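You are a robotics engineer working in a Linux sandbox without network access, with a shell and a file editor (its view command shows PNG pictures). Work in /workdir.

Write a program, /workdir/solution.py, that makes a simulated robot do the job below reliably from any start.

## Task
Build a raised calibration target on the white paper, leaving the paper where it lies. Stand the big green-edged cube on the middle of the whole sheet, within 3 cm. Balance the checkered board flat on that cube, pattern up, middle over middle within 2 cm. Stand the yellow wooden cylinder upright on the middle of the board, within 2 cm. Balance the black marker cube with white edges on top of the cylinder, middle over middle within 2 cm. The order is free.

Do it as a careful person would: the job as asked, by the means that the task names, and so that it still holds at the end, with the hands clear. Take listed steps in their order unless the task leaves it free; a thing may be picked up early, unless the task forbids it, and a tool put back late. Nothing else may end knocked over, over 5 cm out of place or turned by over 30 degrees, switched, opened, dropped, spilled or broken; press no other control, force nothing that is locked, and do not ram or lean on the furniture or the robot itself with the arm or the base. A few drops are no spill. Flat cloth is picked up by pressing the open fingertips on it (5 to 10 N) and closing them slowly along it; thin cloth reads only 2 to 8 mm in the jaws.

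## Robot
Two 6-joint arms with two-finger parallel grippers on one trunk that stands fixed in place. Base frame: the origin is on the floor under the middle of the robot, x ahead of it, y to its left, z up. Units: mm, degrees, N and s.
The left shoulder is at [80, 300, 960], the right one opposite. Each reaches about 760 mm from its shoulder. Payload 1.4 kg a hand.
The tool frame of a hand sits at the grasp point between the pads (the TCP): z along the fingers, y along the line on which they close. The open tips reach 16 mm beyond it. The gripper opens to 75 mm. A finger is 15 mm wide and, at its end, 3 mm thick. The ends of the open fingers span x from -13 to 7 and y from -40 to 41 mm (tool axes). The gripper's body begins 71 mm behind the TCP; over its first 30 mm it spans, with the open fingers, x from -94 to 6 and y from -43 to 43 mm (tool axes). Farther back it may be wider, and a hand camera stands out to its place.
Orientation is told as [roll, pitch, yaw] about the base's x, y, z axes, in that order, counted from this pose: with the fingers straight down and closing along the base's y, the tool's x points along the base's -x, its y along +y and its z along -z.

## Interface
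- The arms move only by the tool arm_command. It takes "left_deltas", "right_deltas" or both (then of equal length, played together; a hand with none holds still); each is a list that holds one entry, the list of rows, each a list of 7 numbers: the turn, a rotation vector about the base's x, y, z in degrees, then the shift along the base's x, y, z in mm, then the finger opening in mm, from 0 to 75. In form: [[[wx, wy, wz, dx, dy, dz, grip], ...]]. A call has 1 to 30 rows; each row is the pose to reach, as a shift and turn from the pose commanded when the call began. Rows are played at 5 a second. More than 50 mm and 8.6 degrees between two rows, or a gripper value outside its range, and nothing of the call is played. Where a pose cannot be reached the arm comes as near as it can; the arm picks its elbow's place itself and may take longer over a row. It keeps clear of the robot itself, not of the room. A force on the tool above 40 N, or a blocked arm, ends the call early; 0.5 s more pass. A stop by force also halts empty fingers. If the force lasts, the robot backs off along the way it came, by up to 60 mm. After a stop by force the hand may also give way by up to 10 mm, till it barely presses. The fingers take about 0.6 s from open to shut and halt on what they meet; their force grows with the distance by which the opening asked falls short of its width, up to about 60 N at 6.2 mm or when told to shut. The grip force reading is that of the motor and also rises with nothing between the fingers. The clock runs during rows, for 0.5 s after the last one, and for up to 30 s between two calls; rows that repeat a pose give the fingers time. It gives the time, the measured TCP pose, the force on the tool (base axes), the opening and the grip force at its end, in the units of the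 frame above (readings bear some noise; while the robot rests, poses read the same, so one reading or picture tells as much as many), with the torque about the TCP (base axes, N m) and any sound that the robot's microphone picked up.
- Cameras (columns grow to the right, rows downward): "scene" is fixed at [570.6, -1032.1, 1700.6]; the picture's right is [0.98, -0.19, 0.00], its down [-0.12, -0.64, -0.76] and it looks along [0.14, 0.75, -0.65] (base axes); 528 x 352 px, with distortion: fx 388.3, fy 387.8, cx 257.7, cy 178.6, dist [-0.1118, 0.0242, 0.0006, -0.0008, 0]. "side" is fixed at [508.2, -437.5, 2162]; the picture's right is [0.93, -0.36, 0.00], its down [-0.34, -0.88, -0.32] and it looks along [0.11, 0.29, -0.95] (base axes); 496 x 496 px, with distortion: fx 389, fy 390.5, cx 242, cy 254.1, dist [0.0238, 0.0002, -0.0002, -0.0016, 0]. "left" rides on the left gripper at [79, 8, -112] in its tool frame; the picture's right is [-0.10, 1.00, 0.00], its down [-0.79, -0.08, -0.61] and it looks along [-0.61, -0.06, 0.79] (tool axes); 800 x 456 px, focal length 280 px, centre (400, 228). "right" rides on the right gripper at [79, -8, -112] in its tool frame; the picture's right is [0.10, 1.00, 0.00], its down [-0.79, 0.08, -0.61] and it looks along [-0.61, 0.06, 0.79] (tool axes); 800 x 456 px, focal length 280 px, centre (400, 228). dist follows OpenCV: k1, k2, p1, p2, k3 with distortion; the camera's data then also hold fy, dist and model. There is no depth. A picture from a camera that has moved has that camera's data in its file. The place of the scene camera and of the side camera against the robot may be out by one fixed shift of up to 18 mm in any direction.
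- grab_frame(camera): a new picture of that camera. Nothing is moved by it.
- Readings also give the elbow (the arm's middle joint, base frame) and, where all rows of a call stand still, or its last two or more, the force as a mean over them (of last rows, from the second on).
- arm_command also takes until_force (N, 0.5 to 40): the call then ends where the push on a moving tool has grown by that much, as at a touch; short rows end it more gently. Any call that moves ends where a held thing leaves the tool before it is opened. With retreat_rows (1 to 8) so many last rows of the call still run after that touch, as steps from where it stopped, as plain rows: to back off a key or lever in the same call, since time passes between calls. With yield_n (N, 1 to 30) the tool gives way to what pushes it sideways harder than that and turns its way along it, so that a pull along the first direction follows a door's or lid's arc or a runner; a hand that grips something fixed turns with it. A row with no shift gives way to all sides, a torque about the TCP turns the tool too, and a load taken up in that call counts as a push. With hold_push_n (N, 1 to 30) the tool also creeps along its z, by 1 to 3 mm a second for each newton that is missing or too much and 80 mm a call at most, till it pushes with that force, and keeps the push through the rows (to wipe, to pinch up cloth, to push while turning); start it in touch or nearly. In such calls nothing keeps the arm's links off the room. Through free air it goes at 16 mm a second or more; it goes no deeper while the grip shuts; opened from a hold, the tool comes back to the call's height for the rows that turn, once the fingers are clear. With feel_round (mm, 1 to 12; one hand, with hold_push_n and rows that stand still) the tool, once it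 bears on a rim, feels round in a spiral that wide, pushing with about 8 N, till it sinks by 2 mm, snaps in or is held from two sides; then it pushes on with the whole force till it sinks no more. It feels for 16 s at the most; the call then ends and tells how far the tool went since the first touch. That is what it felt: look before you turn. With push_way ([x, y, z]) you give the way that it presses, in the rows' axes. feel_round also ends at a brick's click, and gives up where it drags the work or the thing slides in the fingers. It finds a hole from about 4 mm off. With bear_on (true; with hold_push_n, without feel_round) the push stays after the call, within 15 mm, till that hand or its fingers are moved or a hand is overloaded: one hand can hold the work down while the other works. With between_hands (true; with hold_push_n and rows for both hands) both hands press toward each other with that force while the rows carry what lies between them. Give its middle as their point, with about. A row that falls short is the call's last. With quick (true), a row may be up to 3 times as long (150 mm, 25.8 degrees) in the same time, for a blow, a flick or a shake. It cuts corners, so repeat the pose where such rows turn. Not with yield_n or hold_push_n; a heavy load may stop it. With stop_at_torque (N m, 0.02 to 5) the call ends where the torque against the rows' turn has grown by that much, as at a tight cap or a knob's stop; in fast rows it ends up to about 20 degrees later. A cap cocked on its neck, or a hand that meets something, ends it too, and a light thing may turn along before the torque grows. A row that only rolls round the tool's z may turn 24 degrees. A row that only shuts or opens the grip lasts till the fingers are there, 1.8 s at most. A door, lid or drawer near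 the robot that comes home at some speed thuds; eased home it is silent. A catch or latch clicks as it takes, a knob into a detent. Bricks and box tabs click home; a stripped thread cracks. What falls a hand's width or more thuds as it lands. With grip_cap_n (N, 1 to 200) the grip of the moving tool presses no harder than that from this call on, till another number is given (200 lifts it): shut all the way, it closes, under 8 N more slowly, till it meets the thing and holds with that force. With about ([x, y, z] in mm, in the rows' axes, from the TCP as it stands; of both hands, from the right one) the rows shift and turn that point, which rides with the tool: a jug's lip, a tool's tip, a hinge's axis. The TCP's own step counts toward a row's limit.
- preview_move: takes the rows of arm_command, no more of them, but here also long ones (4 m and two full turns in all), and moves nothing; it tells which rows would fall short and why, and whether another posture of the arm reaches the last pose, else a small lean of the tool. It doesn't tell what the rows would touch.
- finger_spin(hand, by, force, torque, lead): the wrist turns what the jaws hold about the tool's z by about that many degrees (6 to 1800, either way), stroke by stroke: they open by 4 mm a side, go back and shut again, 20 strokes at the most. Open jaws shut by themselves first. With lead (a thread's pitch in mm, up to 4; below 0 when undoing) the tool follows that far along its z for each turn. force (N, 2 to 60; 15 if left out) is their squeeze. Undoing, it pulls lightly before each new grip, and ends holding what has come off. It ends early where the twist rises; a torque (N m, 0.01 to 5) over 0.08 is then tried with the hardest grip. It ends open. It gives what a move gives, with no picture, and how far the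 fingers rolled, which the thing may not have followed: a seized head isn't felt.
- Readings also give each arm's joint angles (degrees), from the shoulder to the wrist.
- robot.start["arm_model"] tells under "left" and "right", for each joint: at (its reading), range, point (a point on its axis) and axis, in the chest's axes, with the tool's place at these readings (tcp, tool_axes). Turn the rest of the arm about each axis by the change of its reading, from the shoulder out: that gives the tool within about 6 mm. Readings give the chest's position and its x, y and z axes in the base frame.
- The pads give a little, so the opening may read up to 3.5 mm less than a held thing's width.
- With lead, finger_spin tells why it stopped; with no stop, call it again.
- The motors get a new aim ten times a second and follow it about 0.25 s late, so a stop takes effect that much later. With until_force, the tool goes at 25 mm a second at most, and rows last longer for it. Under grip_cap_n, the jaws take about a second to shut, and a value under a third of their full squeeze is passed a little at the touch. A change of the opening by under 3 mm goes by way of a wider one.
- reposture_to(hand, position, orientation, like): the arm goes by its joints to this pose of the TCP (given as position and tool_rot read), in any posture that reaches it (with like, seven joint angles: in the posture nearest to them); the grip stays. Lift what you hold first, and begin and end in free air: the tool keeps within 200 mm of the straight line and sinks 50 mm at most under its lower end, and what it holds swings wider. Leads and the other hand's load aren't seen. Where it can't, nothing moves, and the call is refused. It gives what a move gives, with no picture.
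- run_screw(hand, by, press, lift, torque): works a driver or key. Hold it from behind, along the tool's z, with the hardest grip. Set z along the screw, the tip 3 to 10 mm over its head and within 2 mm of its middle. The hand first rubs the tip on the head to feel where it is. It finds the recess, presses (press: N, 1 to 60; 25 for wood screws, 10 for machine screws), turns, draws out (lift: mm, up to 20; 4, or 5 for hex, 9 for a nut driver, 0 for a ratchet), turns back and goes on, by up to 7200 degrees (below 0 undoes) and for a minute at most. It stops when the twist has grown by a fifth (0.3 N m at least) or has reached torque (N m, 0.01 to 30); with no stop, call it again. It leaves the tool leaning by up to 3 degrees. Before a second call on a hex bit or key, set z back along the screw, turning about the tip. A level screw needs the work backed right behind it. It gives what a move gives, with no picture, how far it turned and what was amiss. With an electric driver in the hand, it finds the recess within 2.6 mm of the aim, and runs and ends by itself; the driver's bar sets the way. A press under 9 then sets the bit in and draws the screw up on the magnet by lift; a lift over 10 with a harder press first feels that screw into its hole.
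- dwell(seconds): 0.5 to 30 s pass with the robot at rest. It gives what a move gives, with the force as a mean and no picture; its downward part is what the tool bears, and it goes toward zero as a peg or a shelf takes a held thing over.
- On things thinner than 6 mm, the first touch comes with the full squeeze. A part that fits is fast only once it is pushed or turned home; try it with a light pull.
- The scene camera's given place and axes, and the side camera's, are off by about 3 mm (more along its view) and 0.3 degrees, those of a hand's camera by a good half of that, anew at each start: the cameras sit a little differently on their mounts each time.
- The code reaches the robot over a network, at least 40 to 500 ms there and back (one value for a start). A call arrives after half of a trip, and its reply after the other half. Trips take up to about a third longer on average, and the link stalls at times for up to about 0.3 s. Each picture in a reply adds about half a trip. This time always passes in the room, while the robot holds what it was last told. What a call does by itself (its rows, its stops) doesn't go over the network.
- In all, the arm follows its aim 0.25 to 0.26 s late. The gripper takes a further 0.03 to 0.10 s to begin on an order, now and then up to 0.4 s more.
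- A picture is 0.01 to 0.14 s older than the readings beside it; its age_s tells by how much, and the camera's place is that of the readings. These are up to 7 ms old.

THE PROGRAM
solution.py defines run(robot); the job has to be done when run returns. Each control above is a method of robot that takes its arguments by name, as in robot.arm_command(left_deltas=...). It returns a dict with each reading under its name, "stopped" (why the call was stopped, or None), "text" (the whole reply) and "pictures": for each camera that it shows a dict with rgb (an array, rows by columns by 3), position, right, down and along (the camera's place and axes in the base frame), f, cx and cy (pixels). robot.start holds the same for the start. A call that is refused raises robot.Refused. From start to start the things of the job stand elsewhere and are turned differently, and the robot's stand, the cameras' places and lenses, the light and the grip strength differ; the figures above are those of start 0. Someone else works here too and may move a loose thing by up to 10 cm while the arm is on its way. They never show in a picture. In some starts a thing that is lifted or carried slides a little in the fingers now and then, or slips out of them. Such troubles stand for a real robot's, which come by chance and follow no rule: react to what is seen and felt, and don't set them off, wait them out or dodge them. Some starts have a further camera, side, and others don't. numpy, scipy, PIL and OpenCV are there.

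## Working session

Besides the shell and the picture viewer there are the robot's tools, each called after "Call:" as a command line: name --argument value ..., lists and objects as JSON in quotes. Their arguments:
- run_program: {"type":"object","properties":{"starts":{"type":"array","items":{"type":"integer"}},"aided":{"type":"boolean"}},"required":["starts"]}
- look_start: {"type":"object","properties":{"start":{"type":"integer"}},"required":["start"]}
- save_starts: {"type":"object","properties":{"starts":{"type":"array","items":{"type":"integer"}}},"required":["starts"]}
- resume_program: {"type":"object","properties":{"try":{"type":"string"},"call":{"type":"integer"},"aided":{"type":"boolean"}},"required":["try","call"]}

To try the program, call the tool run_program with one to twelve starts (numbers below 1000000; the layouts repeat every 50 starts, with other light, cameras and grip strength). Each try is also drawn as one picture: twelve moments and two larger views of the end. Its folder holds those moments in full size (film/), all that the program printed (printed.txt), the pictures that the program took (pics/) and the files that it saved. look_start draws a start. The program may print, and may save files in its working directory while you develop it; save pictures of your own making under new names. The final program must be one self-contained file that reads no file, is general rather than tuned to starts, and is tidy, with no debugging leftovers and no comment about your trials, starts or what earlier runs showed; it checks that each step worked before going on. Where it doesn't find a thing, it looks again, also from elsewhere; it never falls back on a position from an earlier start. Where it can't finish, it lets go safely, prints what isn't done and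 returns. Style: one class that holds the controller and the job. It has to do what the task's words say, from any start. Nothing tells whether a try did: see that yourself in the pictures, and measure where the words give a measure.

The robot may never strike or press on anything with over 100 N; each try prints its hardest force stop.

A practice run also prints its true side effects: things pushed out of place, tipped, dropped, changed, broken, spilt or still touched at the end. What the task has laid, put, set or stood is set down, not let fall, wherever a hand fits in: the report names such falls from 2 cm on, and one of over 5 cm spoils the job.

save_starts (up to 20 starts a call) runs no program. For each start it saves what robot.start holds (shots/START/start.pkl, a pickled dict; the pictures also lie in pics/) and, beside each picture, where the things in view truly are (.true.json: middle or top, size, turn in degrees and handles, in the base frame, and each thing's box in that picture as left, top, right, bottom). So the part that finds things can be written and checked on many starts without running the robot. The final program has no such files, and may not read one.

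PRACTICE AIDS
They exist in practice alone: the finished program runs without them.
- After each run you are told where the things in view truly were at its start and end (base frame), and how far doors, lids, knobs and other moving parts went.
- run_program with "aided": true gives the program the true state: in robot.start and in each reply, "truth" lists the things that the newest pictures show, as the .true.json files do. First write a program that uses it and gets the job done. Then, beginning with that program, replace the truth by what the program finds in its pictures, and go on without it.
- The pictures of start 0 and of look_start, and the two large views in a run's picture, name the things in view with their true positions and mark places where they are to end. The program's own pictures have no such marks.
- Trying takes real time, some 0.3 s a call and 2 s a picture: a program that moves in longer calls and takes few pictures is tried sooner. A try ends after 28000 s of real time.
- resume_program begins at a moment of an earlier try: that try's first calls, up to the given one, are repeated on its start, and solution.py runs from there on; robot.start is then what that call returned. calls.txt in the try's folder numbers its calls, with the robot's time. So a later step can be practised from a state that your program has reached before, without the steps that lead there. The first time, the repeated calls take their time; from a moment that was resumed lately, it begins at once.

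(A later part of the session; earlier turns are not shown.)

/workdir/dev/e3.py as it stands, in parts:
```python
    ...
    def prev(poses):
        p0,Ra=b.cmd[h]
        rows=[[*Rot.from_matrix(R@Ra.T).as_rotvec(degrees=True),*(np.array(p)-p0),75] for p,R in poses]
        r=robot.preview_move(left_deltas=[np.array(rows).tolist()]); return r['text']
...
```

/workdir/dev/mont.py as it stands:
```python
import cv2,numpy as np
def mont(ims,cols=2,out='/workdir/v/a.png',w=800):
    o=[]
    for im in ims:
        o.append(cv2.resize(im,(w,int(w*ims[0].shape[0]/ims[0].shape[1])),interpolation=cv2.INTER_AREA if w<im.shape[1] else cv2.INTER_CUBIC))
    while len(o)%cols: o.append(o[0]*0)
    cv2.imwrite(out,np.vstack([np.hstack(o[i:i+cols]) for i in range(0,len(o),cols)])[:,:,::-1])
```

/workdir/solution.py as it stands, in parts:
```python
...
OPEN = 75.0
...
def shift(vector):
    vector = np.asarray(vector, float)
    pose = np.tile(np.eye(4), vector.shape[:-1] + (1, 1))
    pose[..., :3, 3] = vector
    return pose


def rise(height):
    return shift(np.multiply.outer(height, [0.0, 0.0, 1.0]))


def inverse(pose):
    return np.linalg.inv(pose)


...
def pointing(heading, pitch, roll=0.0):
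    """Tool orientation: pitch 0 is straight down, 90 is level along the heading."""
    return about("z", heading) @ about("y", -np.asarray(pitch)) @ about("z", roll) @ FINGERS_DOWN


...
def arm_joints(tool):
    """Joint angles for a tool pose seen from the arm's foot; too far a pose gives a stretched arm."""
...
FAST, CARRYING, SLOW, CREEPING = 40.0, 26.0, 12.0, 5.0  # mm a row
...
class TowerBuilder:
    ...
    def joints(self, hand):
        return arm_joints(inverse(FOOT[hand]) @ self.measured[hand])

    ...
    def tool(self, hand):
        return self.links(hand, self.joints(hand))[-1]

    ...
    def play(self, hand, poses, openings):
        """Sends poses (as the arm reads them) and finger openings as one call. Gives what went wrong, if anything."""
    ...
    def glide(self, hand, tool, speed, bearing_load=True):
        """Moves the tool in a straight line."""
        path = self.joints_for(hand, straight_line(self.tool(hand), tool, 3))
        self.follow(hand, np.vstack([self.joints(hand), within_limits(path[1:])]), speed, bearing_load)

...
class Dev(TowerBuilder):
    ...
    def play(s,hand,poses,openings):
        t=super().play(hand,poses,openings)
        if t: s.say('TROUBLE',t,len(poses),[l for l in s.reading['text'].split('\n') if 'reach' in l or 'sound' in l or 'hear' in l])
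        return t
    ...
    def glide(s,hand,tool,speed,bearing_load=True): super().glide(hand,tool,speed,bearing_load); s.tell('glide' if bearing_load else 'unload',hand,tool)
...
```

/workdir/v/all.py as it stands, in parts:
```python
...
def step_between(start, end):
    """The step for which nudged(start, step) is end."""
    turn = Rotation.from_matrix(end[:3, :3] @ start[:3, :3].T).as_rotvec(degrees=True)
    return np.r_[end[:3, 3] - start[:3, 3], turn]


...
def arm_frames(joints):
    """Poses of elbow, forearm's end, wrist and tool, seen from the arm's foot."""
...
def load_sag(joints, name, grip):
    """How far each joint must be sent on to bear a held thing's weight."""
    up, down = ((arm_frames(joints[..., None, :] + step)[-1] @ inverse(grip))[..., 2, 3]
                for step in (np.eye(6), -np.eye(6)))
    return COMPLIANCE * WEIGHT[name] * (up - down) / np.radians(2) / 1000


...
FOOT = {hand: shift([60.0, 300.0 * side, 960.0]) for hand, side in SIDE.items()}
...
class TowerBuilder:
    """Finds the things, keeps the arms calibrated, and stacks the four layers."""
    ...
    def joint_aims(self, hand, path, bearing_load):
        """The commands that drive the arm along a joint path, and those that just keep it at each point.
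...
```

Call:
run_program --starts '[22,10,13,21,26,16,17,18,20,29]' --aided true

```text
start 22: the program ran to its end; ended at 310 s after 140 calls; force stops 0; side effects: none; picture: runs/014_start22/film.png
truly, at the start (base frame, mm): test cube middle [416.0, 301.0, 890.0], turned 93.0 degrees; workbench top top [764.0, 70.0, 860.0], turned -90.0 degrees; calibration board middle [434.0, -265.0, 869.0], turned -90.0 degrees; wooden cylinder middle [633.0, -149.0, 895.0], turned 125.0 degrees; marker cube middle [419.0, 109.0, 885.0], turned -7.0 degrees; paper sheet middle [630.0, 120.0, 860.0], its own corners [[527.0, 263.0, 860.0], [517.0, -16.0, 861.0], [733.0, -23.0, 860.0], [743.0, 256.0, 861.0]], 100% lying open; test cube middle [646.0, -250.0, 880.0], turned -90.0 degrees
truly, at the end (base frame, mm): test cube middle [634.0, 120.0, 890.0], turned 90.0 degrees; workbench top top [764.0, 70.0, 860.0], turned -90.0 degrees; calibration board middle [633.0, 119.0, 929.0], turned -88.0 degrees; wooden cylinder middle [631.0, 119.0, 973.0], turned 109.0 degrees; marker cube middle [633.0, 119.0, 1033.0], turned 1.0 degrees; test cube middle [646.0, -250.0, 880.0], turned -90.0 degrees
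offsets [2.8 0.6 0.1 1.6]

start 10: the program ran to its end; ended at 288 s after 122 calls; force stops 0; side effects: checker board on the floor; picture: runs/014_start10/film.png
truly, at the start (base frame, mm): test cube middle [433.0, 304.0, 890.0], turned 52.0 degrees; workbench top top [714.0, -80.0, 860.0], turned -90.0 degrees; calibration board middle [499.0, -292.0, 869.0], turned -90.0 degrees; wooden cylinder middle [739.0, -200.0, 895.0], turned 17.0 degrees; marker cube middle [405.0, -62.0, 885.0], turned 69.0 degrees; test cube middle [637.0, -400.0, 880.0], turned -90.0 degrees; paper sheet middle [580.0, -30.0, 860.0], its own corners [[477.0, 113.0, 860.0], [467.0, -166.0, 861.0], [683.0, -173.0, 860.0], [693.0, 106.0, 861.0]], 100% lying open
truly, at the end (base frame, mm): test cube middle [579.0, -32.0, 890.0], turned -41.0 degrees; workbench top top [714.0, -80.0, 860.0], turned -90.0 degrees; calibration board middle [177.0, -233.0, 35.0], turned 129.0 degrees; wooden cylinder middle [739.0, -200.0, 895.0], turned 17.0 degrees; marker cube middle [405.0, -62.0, 885.0], turned 69.0 degrees; test cube middle [637.0, -400.0, 880.0], turned -90.0 degrees
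Setback: the left hand stopped in row 15 (left hand): the arm was blocked; the commanded pose is now the measured one.
Setback: the right hand fell short.
Setback: the left hand fell short.
Setback: the right hand fell short.
Setback: the left hand fell short.
Setback: the checkered board cannot be set down as it is held.
Setback: the left hand stopped in row 10 (left hand): the arm was blocked; the commanded pose is now the measured one.
Setback: the right hand fell short.
Setback: the right hand fell short.
Setback: the right hand fell short.
Setback: the left hand stopped in row 2 (left hand): the arm was blocked; the commanded pose is now the measured one.
Setback: the checkered board cannot be set down as it is held.
Setback: the left hand stopped in row 9 (left hand): the arm was blocked; the commanded pose is now the measured one.
Setback: the right hand fell short.
Setback: the left hand fell short.
Setback: the checkered board cannot be set down as it is held.
Setback: the left hand stopped in row 10 (left hand): the arm was blocked; the commanded pose is now the measured one.
Setback: the checkered board cannot be set down as it is held.
Setback: the left hand stopped in row 9 (left hand): the arm was blocked; the commanded pose is now the measured one.
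Setback: the checkered board cannot be set down as it is held.
Setback: the right hand fell short.
Setback: the left hand fell short.
Setback: the right hand fell short.
Setback: the left hand fell short.
Setback: the right hand fell short.
Setback: the left hand fell short.
Setback: the checkered board cannot be set down as it is held.
Setback: the left hand stopped in row 9 (left hand): the arm was blocked; the commanded pose is now the measured one.
offsets [2.2 inf inf inf]

start 13: the program ran to its end; ended at 294 s after 119 calls; force stops 0; side effects: none; picture: runs/014_start13/film.png
truly, at the start (base frame, mm): test cube middle [410.0, 228.0, 890.0], turned -1.0 degrees; workbench top top [714.0, -80.0, 860.0], turned -90.0 degrees; calibration board middle [455.0, -342.0, 869.0], turned -90.0 degrees; wooden cylinder middle [613.0, -256.0, 895.0], turned 70.0 degrees; marker cube middle [426.0, 92.0, 885.0], turned 81.0 degrees; test cube middle [622.0, -400.0, 880.0], turned -90.0 degrees; paper sheet middle [580.0, -30.0, 860.0], its own corners [[477.0, 113.0, 860.0], [467.0, -166.0, 861.0], [683.0, -173.0, 860.0], [693.0, 106.0, 861.0]], 100% lying open
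truly, at the end (base frame, mm): test cube middle [581.0, -34.0, 890.0], turned 33.0 degrees; workbench top top [714.0, -80.0, 860.0], turned -90.0 degrees; calibration board middle [579.0, -33.0, 929.0], turned 8.0 degrees; wooden cylinder middle [579.0, -32.0, 973.0], turned 102.0 degrees; marker cube middle [579.0, -31.0, 1033.0], turned 114.0 degrees; test cube middle [622.0, -400.0, 880.0], turned -90.0 degrees
truly, parts that move: clear button slides from 0 (shut) to 3 (open) mm: -0 at the start, -0 to -0 on the way, -0 at the end
offsets [3.3 1.5 1.2 1.3]

start 21: the program ran to its end; ended at 322 s after 125 calls; force stops 0; side effects: none; picture: runs/014_start21/film.png
truly, at the start (base frame, mm): test cube middle [523.0, 291.0, 890.0], turned 73.0 degrees; workbench top top [714.0, 20.0, 860.0], turned -90.0 degrees; calibration board middle [404.0, -242.0, 869.0], turned -90.0 degrees; wooden cylinder middle [711.0, -119.0, 895.0], turned 15.0 degrees; marker cube middle [394.0, 195.0, 885.0], turned 13.0 degrees; test cube middle [622.0, -300.0, 880.0], turned -90.0 degrees
truly, at the end (base frame, mm): test cube middle [578.0, 72.0, 890.0], turned 79.0 degrees; workbench top top [714.0, 20.0, 860.0], turned -90.0 degrees; calibration board middle [576.0, 72.0, 929.0], turned 25.0 degrees; wooden cylinder middle [576.0, 72.0, 973.0], turned 31.0 degrees; marker cube middle [576.0, 72.0, 1033.0], turned -16.0 degrees; test cube middle [622.0, -300.0, 880.0], turned -90.0 degrees
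offsets [2.8 1.5 0.3 0.7]

start 26: the program ran to its end; ended at 249 s after 117 calls; force stops 0; side effects: none; picture: runs/014_start26/film.png
truly, at the start (base frame, mm): test cube middle [544.0, 170.0, 890.0], turned -6.0 degrees; workbench top top [714.0, -80.0, 860.0], turned -90.0 degrees; calibration board middle [385.0, -162.0, 869.0], turned -90.0 degrees; wooden cylinder middle [647.0, -223.0, 895.0], turned -114.0 degrees; marker cube middle [430.0, 36.0, 885.0], turned 18.0 degrees; test cube middle [616.0, -400.0, 880.0], turned -90.0 degrees; paper sheet middle [580.0, -30.0, 860.0], its own corners [[477.0, 113.0, 860.0], [467.0, -166.0, 861.0], [683.0, -173.0, 860.0], [693.0, 106.0, 861.0]], 100% lying open
truly, at the end (base frame, mm): test cube middle [582.0, -32.0, 890.0], turned -48.0 degrees; workbench top top [714.0, -80.0, 860.0], turned -90.0 degrees; calibration board middle [583.0, -31.0, 929.0], turned 0.0 degrees; wooden cylinder middle [582.0, -33.0, 973.0], turned -58.0 degrees; marker cube middle [583.0, -32.0, 1033.0], turned 24.0 degrees; test cube middle [616.0, -400.0, 880.0], turned -90.0 degrees
offsets [2.8 0.6 0.4 0.3]

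start 16: the program ran to its end; ended at 261 s after 122 calls; force stops 0; side effects: none; picture: runs/014_start16/film.png
truly, at the start (base frame, mm): test cube middle [420.0, 271.0, 890.0], turned -160.0 degrees; workbench top top [764.0, -130.0, 860.0], turned -90.0 degrees; calibration board middle [457.0, -248.0, 869.0], turned -90.0 degrees; wooden cylinder middle [659.0, -289.0, 895.0], turned -144.0 degrees; marker cube middle [487.0, 16.0, 885.0], turned -14.0 degrees; test cube middle [654.0, -450.0, 880.0], turned -90.0 degrees; paper sheet middle [630.0, -80.0, 860.0], its own corners [[527.0, 63.0, 860.0], [517.0, -216.0, 861.0], [733.0, -223.0, 860.0], [743.0, 56.0, 861.0]], 100% lying open
truly, at the end (base frame, mm): test cube middle [631.0, -83.0, 890.0], turned 124.0 degrees; workbench top top [764.0, -130.0, 860.0], turned -90.0 degrees; calibration board middle [631.0, -82.0, 929.0], turned -24.0 degrees; wooden cylinder middle [630.0, -83.0, 973.0], turned -163.0 degrees; marker cube middle [632.0, -82.0, 1033.0], turned 32.0 degrees; test cube middle [654.0, -450.0, 880.0], turned -90.0 degrees
offsets [2.8 0.2 0.5 0.6]

start 17: the program ran to its end; ended at 284 s after 124 calls; force stops 0; side effects: none; picture: runs/014_start17/film.png
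truly, at the start (base frame, mm): test cube middle [416.0, 254.0, 890.0], turned -96.0 degrees; workbench top top [764.0, -130.0, 860.0], turned -90.0 degrees; calibration board middle [442.0, -420.0, 869.0], turned -90.0 degrees; wooden cylinder middle [642.0, -393.0, 895.0], turned 48.0 degrees; marker cube middle [456.0, -1.0, 885.0], turned 83.0 degrees; test cube middle [660.0, -450.0, 880.0], turned -90.0 degrees; paper sheet middle [630.0, -80.0, 860.0], its own corners [[527.0, 63.0, 860.0], [517.0, -216.0, 861.0], [733.0, -223.0, 860.0], [743.0, 56.0, 861.0]], 100% lying open
truly, at the end (base frame, mm): test cube middle [632.0, -85.0, 890.0], turned -129.0 degrees; workbench top top [764.0, -130.0, 860.0], turned -90.0 degrees; calibration board middle [632.0, -85.0, 929.0], turned -105.0 degrees; wooden cylinder middle [622.0, -78.0, 973.0], turned 121.0 degrees; marker cube middle [624.0, -77.0, 1033.0], turned 98.0 degrees; test cube middle [660.0, -450.0, 880.0], turned -90.0 degrees
truly, parts that move: clear button slides from 0 (shut) to 3 (open) mm: -0 at the start, -0 to -0 on the way, -0 at the end
offsets [5.4 1.6 9.2 1.4]

start 18: the program ran to its end; ended at 318 s after 150 calls; force stops 0; side effects: none; picture: runs/014_start18/film.png
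truly, at the start (base frame, mm): test cube middle [505.0, 274.0, 890.0], turned -136.0 degrees; workbench top top [764.0, -130.0, 860.0], turned -90.0 degrees; calibration board middle [535.0, -358.0, 869.0], turned -90.0 degrees; wooden cylinder middle [678.0, -298.0, 895.0], turned -160.0 degrees; marker cube middle [483.0, -31.0, 885.0], turned -150.0 degrees; test cube middle [675.0, -450.0, 880.0], turned -90.0 degrees; paper sheet middle [630.0, -80.0, 860.0], its own corners [[527.0, 63.0, 860.0], [517.0, -216.0, 861.0], [733.0, -223.0, 860.0], [743.0, 56.0, 861.0]], 100% lying open
truly, at the end (base frame, mm): test cube middle [632.0, -79.0, 890.0], turned 98.0 degrees; workbench top top [764.0, -130.0, 860.0], turned -90.0 degrees; calibration board middle [632.0, -80.0, 929.0], turned -103.0 degrees; wooden cylinder middle [629.0, -80.0, 973.0], turned -161.0 degrees; marker cube middle [631.0, -78.0, 1033.0], turned -155.0 degrees; test cube middle [675.0, -450.0, 880.0], turned -90.0 degrees
truly, parts that move: clear button slides from 0 (shut) to 3 (open) mm: -0 at the start, -0 to -0 on the way, -0 at the end; capture button slides from 0 (shut) to 3 (open) mm: -0 at the start, -0 to -0 on the way, -0 at the end
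offsets [2.3 1.  0.8 1.1]

start 20: the program ran to its end; ended at 321 s after 121 calls; force stops 0; side effects: none; picture: runs/014_start20/film.png
truly, at the start (base frame, mm): test cube middle [461.0, 276.0, 890.0], turned -122.0 degrees; workbench top top [764.0, 20.0, 860.0], turned -90.0 degrees; calibration board middle [426.0, -136.0, 869.0], turned -90.0 degrees; wooden cylinder middle [607.0, -226.0, 895.0], turned 10.0 degrees; marker cube middle [425.0, 90.0, 885.0], turned -29.0 degrees; test cube middle [674.0, -300.0, 880.0], turned -90.0 degrees; paper sheet middle [630.0, 70.0, 860.0], its own corners [[527.0, 213.0, 860.0], [517.0, -66.0, 861.0], [733.0, -73.0, 860.0], [743.0, 206.0, 861.0]], 100% lying open
truly, at the end (base frame, mm): test cube middle [631.0, 68.0, 890.0], turned 140.0 degrees; workbench top top [764.0, 20.0, 860.0], turned -90.0 degrees; calibration board middle [631.0, 68.0, 929.0], turned -104.0 degrees; wooden cylinder middle [632.0, 70.0, 973.0], turned -30.0 degrees; marker cube middle [634.0, 69.0, 1033.0], turned -9.0 degrees; test cube middle [674.0, -300.0, 880.0], turned -90.0 degrees
offsets [1.7 0.5 3.1 1.8]

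start 29: the program ran to its end; ended at 369 s after 143 calls; force stops 0; side effects: none; picture: runs/014_start29/film.png
truly, at the start (base frame, mm): test cube middle [436.0, 236.0, 890.0], turned 179.0 degrees; workbench top top [764.0, -30.0, 860.0], turned -90.0 degrees; calibration board middle [560.0, -252.0, 869.0], turned -90.0 degrees; wooden cylinder middle [670.0, -204.0, 895.0], turned -118.0 degrees; marker cube middle [474.0, 139.0, 885.0], turned -115.0 degrees; test cube middle [677.0, -350.0, 880.0], turned -90.0 degrees; paper sheet middle [630.0, 20.0, 860.0], its own corners [[527.0, 163.0, 860.0], [517.0, -116.0, 861.0], [733.0, -123.0, 860.0], [743.0, 156.0, 861.0]], 100% lying open
truly, at the end (base frame, mm): test cube middle [632.0, 18.0, 891.0], turned 164.0 degrees; workbench top top [764.0, -30.0, 860.0], turned -90.0 degrees; calibration board middle [632.0, 20.0, 930.0], turned 16.0 degrees; wooden cylinder middle [633.0, 21.0, 974.0], turned -7.0 degrees; marker cube middle [636.0, 19.0, 1034.0], turned -114.0 degrees; test cube middle [677.0, -350.0, 880.0], turned -90.0 degrees
offsets [2.8 1.6 2.1 1.4]
```

```bash
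cd /workdir/runs; awk '/PLAN board/{c++} c>=2' 014_start10/log.txt | head -42 | cut -c1-250; grep -c Setback 014_*/log.txt | tr '\n' ' '
```

```text
[56 123s] PLAN board pull right ease 1.04 pitch 9 heading 37 offsets [1.8 inf inf inf] grip 
[57 128s]    travel r miss [-0.7 -1.2  0.5 -0.   0.2  0.1] F [-5.  2. -0.] w 74.9 at [ 427. -352.  932.] el 85
[58 128s] look16 r  boa[-10.8   4.    0. ] mar[-12.7   4.7   0.1] edge 317.0
[59 131s]    glide r miss [ 1.6  0.3  2.2 -0.4 -0.5  0.2] F [-0.  0.  1.] w 74.9 at [ 427. -352.  900.] el 90
[60 133s]    glide r miss [-0.  -0.8 -2.3 -0.2  0.  -0.1] F [ 1. -1.  2.] w 74.9 at [ 427. -352.  882.] el 94
[61 137s]    glide r miss [ 5.7  0.2  1.5  0.2 -1.2  0.4] F [ 4.  0. -0.] w 74.9 at [ 394. -396.  882.] el 100
[62 139s]    glide r miss [ 4.  -1.1  0.9 -0.4 -1.2  0.2] F [3. 0. 0.] w 74.9 at [ 394. -396.  882.] el 101
[63 141s]    glide r miss [ 2.5 -0.6  1.1 -0.2 -0.6  0.2] F [-2.  2. -0.] w 74.9 at [ 394. -396.  882.] el 100
[64 142s]    glide r miss [-3.1  1.6 -0.   0.2  0.6 -0.2] F [-4.  1. -2.] w 74.9 at [ 400. -396.  884.] el 99
[65 145s]    glide r miss [-3.8  0.7 -1.   0.2  0.9 -0. ] F [ 0. -0. -2.] w 74.9 at [ 400. -396.  932.] el 90
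[66 147s]    travel r miss [1.8 0.9 0.5 0.1 0.1 0.2] F [ 0.  1. -2.] w 74.9 at [ 344. -397.  985.] el 82
[67 147s] look17 r  pap[-12.7   6.4   0.5] boa[-11.5   3.3   0.1] gre[-12.4   6.5   0.4] edge 317.0
[67 147s] PLAN board direct left ease 0.85 pitch 68 heading -77 offsets [ 2. inf inf inf] grip [-59.  -19.5   0. ]
[68 151s]    travel r miss [ 1.1 -0.8  0.7  0.3  0.1 -0.1] F [ 2. -2.  2.] w 74.9 at [ 304. -501. 1033.] el 104
[69 152s]    fingers l 52.0 51.7 0.1
[71 160s]    travel l miss [ 0.1 -0.3 -1.4  0.1 -0.   0.1] F [1. 1. 2.] w 51.7 at [ 283. -299.  951.] el 92
[72 160s] look18 l  boa[-11.5   3.3   0.1] edge 317.5
[73 164s]    glide l miss [-1.6  1.6 -3.7  0.8  0.2 -0.1] F [-1.  5.  1.] w 51.7 at [ 285. -308.  887.] el 92
[74 165s]    glide l miss [ 2.1 -0.2  0.4 -0.3 -0.   0.4] F [-1.  3.  2.] w 51.7 at [ 285. -308.  887.] el 92
[75 168s]    glide l miss [ 0.3  0.  -0.8 -0.3 -0.1 -0.1] F [-2.  6.  2.] w 51.7 at [ 295. -354.  869.] el 74
[76 168s] look19 l  boa[-11.5   3.4   0.1]
[77 171s]    fingers l 0 17.5 53.0
[78 175s] TROUBLE stopped in row 15 (left hand): the arm was blocked; the commanded pose is now the measured one 15 []
[78 175s] Setback the left hand stopped in row 15 (left hand): the arm was blocked; the commanded pose is now the measured one
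[79 177s]    glide l miss [  1.3   3.7 -14.3   1.7   0.6   0.2] F [-2.  9. -1.] w 17.5 at [ 298. -358.  932.] el 73
[80 180s] TROUBLE fell short 19 ['right hand out of reach, approached as far as the arm can: row 12 (row 12: the arm would meet the other arm; short by 32.0 mm and 4.0 degrees)']
[80 180s] Setback the right hand fell short
[81 181s] TROUBLE fell short 8 ['left hand out of reach, approached as far as the arm can: row 1 (row 1: the arm would meet the other arm; short by 4.0 mm and 0.0 degrees)']
[81 181s] Setback the left hand fell short
[82 182s] TROUBLE fell short 9 ['right hand out of reach, approached as far as the arm can: row 1 (row 1: the arm would meet the other arm; short by 12.0 mm and 1.0 degrees)']
[82 182s] Setback the right hand fell short
[83 183s] TROUBLE fell short 10 ['left hand out of reach, approached as far as the arm can: row 1 (row 1: the arm would meet the other arm; short by 4.0 mm and 0.0 degrees)']
[83 183s] Setback the left hand fell short
[84 185s]    travel r miss [ 0.4 -2.2 -0.4 -0.7  0.4 -0.2] F [4. 1. 1.] w 74.9 at [505. -73. 989.] el 74
[85 185s] look20 r  pap[-12.9   6.5   0.5] gre[-12.5   6.6   0.4] mar[-12.6   5.    0.2] cyl[-10.7   7.9  -0.1] grip[0. 0. 0. 0. 0. 0.] edge 312.5
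[86 190s]    travel r miss [-0.3 -1.1 -0.5  0.   0.4  0.3] F [ 2. -1.  1.] w 74.9 at [ 303. -501. 1032.] el 104
[86 190s] Setback the checkered board cannot be set down as it is held
[87 194s] TROUBLE stopped in row 10 (left hand): the arm was blocked; the commanded pose is now the measured one 10 []
[87 194s] Setback the left hand stopped in row 10 (left hand): the arm was blocked; the commanded pose is now the measured one
[88 197s] TROUBLE fell short 21 ['right hand out of reach, approached as far as the arm can: row 15 (row 15: the arm would meet the other arm; short by 19.0 mm and 2.0 degrees)']
[88 197s] Setback the right hand fell short
[89 201s]    travel r miss [ 3.1  2.5  2.1 -0.5 -0.2 -0.1] F [ 2. -1.  2.] w 74.9 at [ 303. -501. 1032.] el 104
014_start10/log.txt:28 014_start13/log.txt:0 014_start16/log.txt:0 014_start17/log.txt:0 014_start18/log.txt:0 014_start20/log.txt:0 014_start21/log.txt:0 014_start22/log.txt:0 014_start26/log.txt:0 014_start29/log.txt:0 
```

View /workdir/runs/014_start18/film.png

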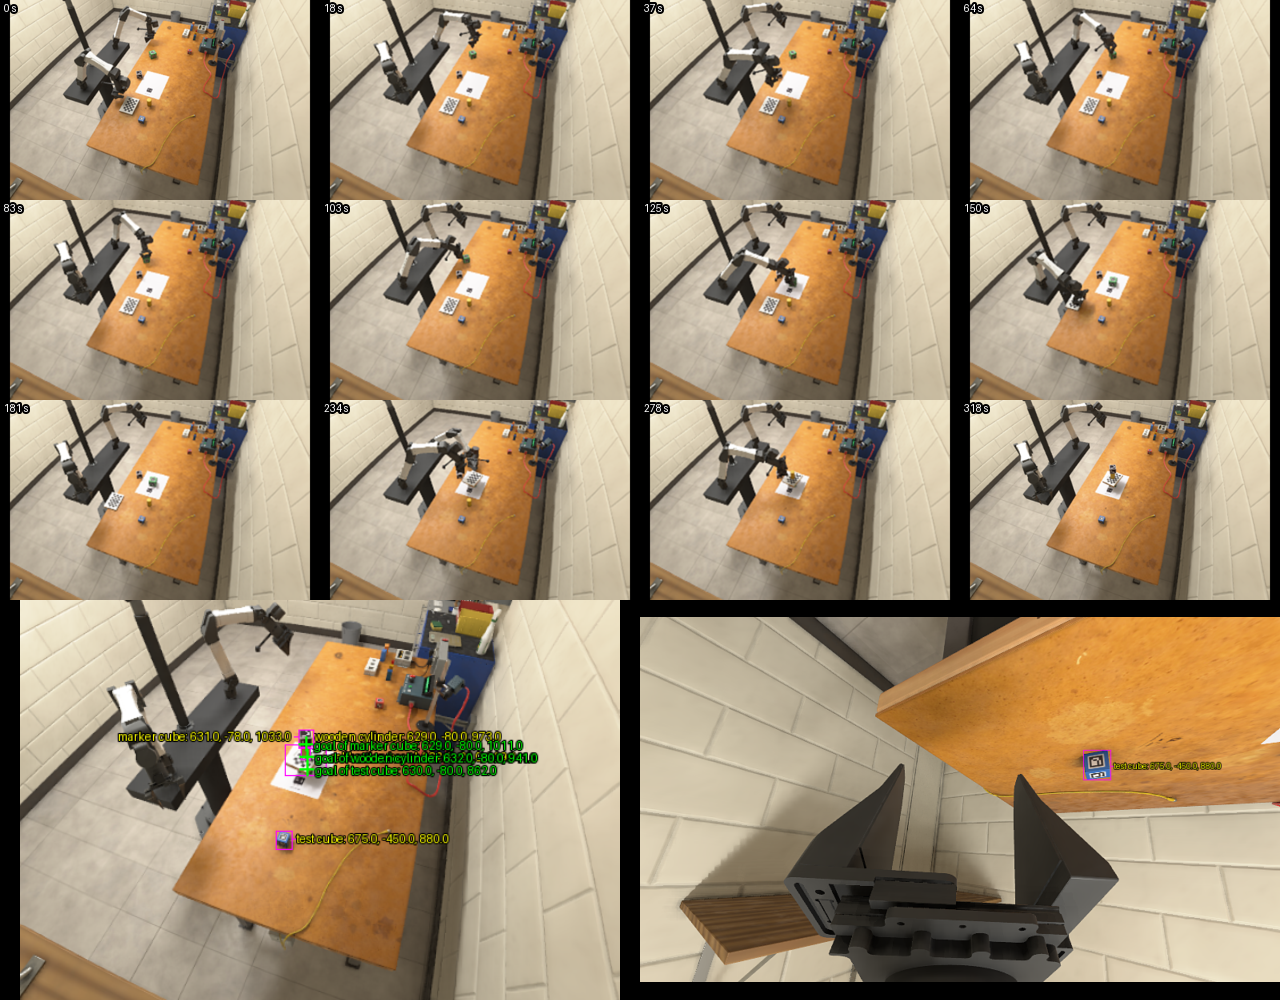

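```bash
cd /workdir/runs; awk '/PLAN board/{c++} c==1' 014_start10/log.txt | cut -c1-170; cd ../dev; python - <<'E'
exec(open('load.py').read())
b=TowerBuilder.__new__(TowerBuilder)
M=pickle.load(open('/workdir/runs/014_start10/moves.pkl','rb'))
for i,m in enumerate(M):
  if m['n'] in (78,79,87):
    h=m['hand']; prev=[p for p in M[:i] if p['hand']==h][-1]
    b.command={h:FOOT[h]@arm_frames(m['a0'])[-1]}; b.sag={h:prev['sag'].copy()}; b.held={h:m['held']}
    A=b.joint_aims(h,m['path'],True)[:,-1]; e=m['path'][-1]
    for a in A:
      d=step_between(arm_frames(m['q'])[-1],arm_frames(a)[-1]); print(m['n'],'dev from q after %.1f mm %.1f deg'%(np.linalg.norm(d[:3]),np.linalg.norm(d[3:])),'a-goal',a-e,'a-q',a-m['q'])
    print('  sag',load_sag(e,*m['held']),'q',m['q'],'q-goal',m['q']-e,'a0-q0',m['a0']-m['q0'],'move',e-m['q0'])
for k in (14,15):
    d=pickle.load(open(f'/workdir/runs/014_start10/look{k}.pkl','rb')); print(d['truth'].get('board'))
E
python -c "
from mont import mont
import inspect; print(inspect.getsource(mont))"
```

```text
[43 91s] PLAN board pull right ease 1.04 pitch 21 heading 0 offsets [1.5 inf inf inf] grip 
[44 97s]    travel l miss [ 2.2 -0.1  2.1 -0.  -0.1 -0.3] F [3. 1. 2.] w 74.4 at [ 298.  499. 1023.] el 104
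[45 100s]    travel r miss [-1.3 -2.3  0.5  0.1  0.  -0.2] F [-4.  0.  0.] w 74.9 at [ 560. -287.  933.] el 54
[46 100s] look14 r  pap[-13.1   6.3   0.5] boa[-11.4   5.2   0.2] gre[-12.7   6.6   0.5] blu[-9.   5.5 -0.1]
[47 103s]    glide r miss [ 1.2  1.3  2.2 -0.2 -0.3  0.1] F [ 3. -0.  2.] w 74.9 at [ 560. -286.  901.] el 60
[48 106s]    glide r miss [-2.8 -0.9 -3.7 -0.   0.5 -0.1] F [-2. -1.  1.] w 74.9 at [ 560. -286.  883.] el 65
[49 108s]    glide r miss [-1.2  1.1 -1.3  0.1  0.3  0. ] F [-7. -0. -1.] w 74.9 at [ 560. -286.  883.] el 64
[50 112s]    glide r miss [ 7.   0.4  2.2 -0.1 -1.2  0.2] F [ 4. -0.  0.] w 74.9 at [ 389. -287.  882.] el 118
[51 114s]    glide r miss [ 3.1  0.4  2.8  0.1 -1.3 -0. ] F [4. 0. 1.] w 74.9 at [ 389. -287.  882.] el 119
[52 116s]    glide r miss [ 2.2 -0.4  2.7  0.1 -0.6  0. ] F [-2. -0.  1.] w 74.9 at [ 389. -287.  882.] el 119
[53 118s]    glide r miss [-2.4  1.  -1.8 -0.1  0.6 -0.1] F [-2. -1. -1.] w 74.9 at [ 395. -287.  884.] el 117
[54 120s]    glide r miss [-4.6 -0.  -1.7  0.   1.3 -0.1] F [ 1.  0. -3.] w 74.9 at [ 395. -287.  932.] el 109
[55 123s]    travel r miss [-1.1 -0.5  0.3 -0.1  0.2  0.1] F [-0. -1. -2.] w 74.9 at [ 319. -280.  984.] el 101
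[56 123s] look15 r  pap[-13.1   6.2   0.5] boa[-10.5   4.3   0. ] mar[-12.8   4.8   0.1] edge 316.5
78 dev from q after 60.9 mm 8.1 deg a-goal [ 0.1 -1.9 -1.  -1.9  0.  -0.7] a-q [ 0.1 -2.6 -1.6 -3.8 -0.1 -0.7]
78 dev from q after 46.9 mm 7.6 deg a-goal [ 0.1 -0.6 -0.6 -3.2  0.  -0.5] a-q [ 0.1 -1.3 -1.1 -5.2 -0.1 -0.5]
  sag [ 0.  -1.1 -0.8 -3.4  0.1 -0.7] q [-74.3  55.8  73.5 -28.3  -2.6 -88.5] q-goal [ 0.1  0.7  0.5  2.   0.1 -0. ] a0-q0 [-0.2  1.2  0.3  5.4  0.3  0.1] move [ 0.  -3.8 -0.7  4.5 -0.  -0. ]
79 dev from q after 59.0 mm 7.8 deg a-goal [ 0.2 -1.9 -1.  -3.1 -0.1 -0.5] a-q [-0.  -2.5 -1.7 -3.6 -0.  -0.5]
79 dev from q after 40.3 mm 6.2 deg a-goal [ 0.2 -0.6 -0.6 -3.2 -0.1 -0.5] a-q [-0.  -1.2 -1.2 -3.8 -0.  -0.6]
  sag [ 0.  -1.1 -0.8 -3.3  0.1 -0.7] q [-74.   54.2  73.4 -24.8  -2.7 -88.5] q-goal [ 0.2  0.6  0.6  0.6 -0.1  0. ] a0-q0 [ 0.  -0.2 -0.5 -3.1  0.  -0.4] move [ 0.  -2.2 -0.8  3.  -0.  -0. ]
87 dev from q after 39.3 mm 5.6 deg a-goal [ 0.2 -1.9 -1.  -1.8 -0.1 -0.2] a-q [ 0.1 -2.2  0.3 -3.7 -0.  -0.7]
87 dev from q after 25.8 mm 5.3 deg a-goal [ 0.2 -0.6 -0.6 -3.1 -0.1 -0.5] a-q [ 0.1 -0.9  0.7 -5.  -0.  -1.1]
  sag [ 0.  -1.1 -0.8 -3.3  0.1 -0.7] q [-74.   52.5  71.  -19.8  -2.7 -87.8] q-goal [ 0.1  0.3 -1.3  1.8 -0.   0.6] a0-q0 [-0.  -0.   0.1 -0.   0.  -0.1] move [ 0.  -2.  -1.1  3.1 -0.  -0. ]
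{'name': 'calibration board', 'centre': [499.0, -292.0, 869.0], 'size': [150.0, 110.0, 18.0], 'yaw': -90.0, 'tilt': 0, 'foot_top_z': [860.0, 878.0]}
{'name': 'calibration board', 'centre': [379.0, -400.0, 869.0], 'size': [150.0, 110.0, 18.0], 'yaw': -53.0, 'tilt': 0, 'foot_top_z': [860.0, 878.0]}
def mont(ims,cols=2,out='/workdir/v/a.png',w=800):
    o=[]
    for im in ims:
        o.append(cv2.resize(im,(w,int(w*ims[0].shape[0]/ims[0].shape[1])),interpolation=cv2.INTER_AREA if w<im.shape[1] else cv2.INTER_CUBIC))
    while len(o)%cols: o.append(o[0]*0)
    cv2.imwrite(out,np.vstack([np.hstack(o[i:i+cols]) for i in range(0,len(o),cols)])[:,:,::-1])
```

```bash
cd /workdir/dev; cat > x2.py <<'E'

np.set_printoptions(precision=1,suppress=True,linewidth=200)
def run(robot):
    b=TowerBuilder(robot); h='left'; b.edge=380
    def go(zs):
        c=b.command[h]; t=b.play(h,[rise(z)@c for z in zs],[OPEN]*len(zs)); a=rise(zs[-1])@c; d=step_between(b.measured[h],a)
        return t,'%.1fmm %.2fdeg'%(np.linalg.norm(d[:3]),np.linalg.norm(d[3:])),(arm_joints(inverse(FOOT[h])@a)-b.joints(h))[1:4]
    b.glide(h,rise(110)@b.tool(h),FAST)
    for x,pitch in ((470,15),(450,55),(740,50)):
        T=shift([x,400,900])@pointing(10,pitch)
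        b.glide(h,rise(60)@T,FAST); b.glide(h,rise(-22)@T,SLOW); last=None
        for k in range(30):
            r=go([-3]*3)
            if r[0]: break
            last=r
        print(x,pitch,'ok',last[1:],'stop',r[0] and r[0][:55],r[1:],b.reading['left_ft_force'])
        b.glide(h,rise(60)@T,FAST)
    T=shift([560,400,900])@pointing(10,55); b.glide(h,rise(60)@T,FAST); b.glide(h,rise(-22)@T,SLOW)
    for tail in ([-20]*4,[-20]*2,[-20]):
        r=go([-20,-40,-60,-60,-60,-60]+tail); print(len(tail),r)
        if r[0]: break
        go([20,20])
    b.glide(h,rise(60)@T,FAST)
E
cat p[0-9]_*.py x2.py > ../solution.py; ls ../runs/014_start10/film | tr '\n' ' '
```

```text
00_0s.png 01_17s.png 02_41s.png 03_62s.png 04_80s.png 05_97s.png 06_120s.png 07_145s.png 08_175s.png 09_208s.png 10_249s.png 11_288s.png 
```

Call:
run_program --starts '[0]' --aided true

```text
start 0: the program ran to its end; ended at 144 s after 84 calls; force stops 2, the hardest at 40 N; side effects: none; picture: runs/015_start0/film.png
truly, at the start (base frame, mm): test cube middle [418.0, 218.0, 890.0], turned 4.0 degrees; workbench top top [764.0, -30.0, 860.0], turned -90.0 degrees; calibration board middle [426.0, -257.0, 869.0], turned -90.0 degrees; wooden cylinder middle [550.0, -310.0, 895.0], turned -117.0 degrees; marker cube middle [437.0, -31.0, 885.0], turned -5.0 degrees; test cube middle [673.0, -350.0, 880.0], turned -90.0 degrees; paper sheet middle [630.0, 20.0, 860.0], its own corners [[527.0, 163.0, 860.0], [517.0, -116.0, 861.0], [733.0, -123.0, 860.0], [743.0, 156.0, 861.0]], 100% lying open
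truly, at the end (base frame, mm): test cube middle [418.0, 218.0, 890.0], turned 4.0 degrees; workbench top top [764.0, -30.0, 860.0], turned -90.0 degrees; calibration board middle [426.0, -257.0, 869.0], turned -90.0 degrees; wooden cylinder middle [550.0, -310.0, 895.0], turned -117.0 degrees; marker cube middle [437.0, -31.0, 885.0], turned -5.0 degrees; test cube middle [850.0, 565.0, 880.0], turned -78.0 degrees; test cube middle [673.0, -350.0, 880.0], turned -90.0 degrees; paper sheet middle [630.0, 20.0, 860.0], its own corners [[527.0, 163.0, 860.0], [517.0, -116.0, 861.0], [733.0, -123.0, 860.0], [743.0, 156.0, 861.0]], 100% lying open
truly, parts that move: mode dial turns from 0 (shut) to 60 (open) degrees: 0 at the start, 0 to 0 on the way, 0 at the end; lens cover turns from 0 (shut) to 170 (open) degrees: 170 at the start, 170 to 170 on the way, 170 at the end
470 15 ok ('83.8mm 2.33deg', array([  9.8,   4.5, -12. ])) stop None ('83.8mm 2.33deg', array([  9.8,   4.5, -12. ])) [-9.3, -2.4, 36.9]
450 55 ok ('29.1mm 4.30deg', array([3.4, 0.5, 0.3])) stop stopped in row 3 (left hand): the force on the tool pas ('35.6mm 5.60deg', array([3.9, 0.4, 1.2])) [-0.7, 0.9, 0.6]
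740 50 ok ('95.8mm 6.28deg', array([ 6.5,  4.3, -4.6])) stop None ('95.8mm 6.28deg', array([ 6.5,  4.3, -4.6])) [-4.7, -0.8, 20.8]
4 ('stopped in row 5 (left hand): the force on the tool passed its limit at 40 N (the readings are from after the stop); the commanded pose is now the measured one', '24.8mm 0.81deg', array([ 3.3,  1.3, -3.9]))
```

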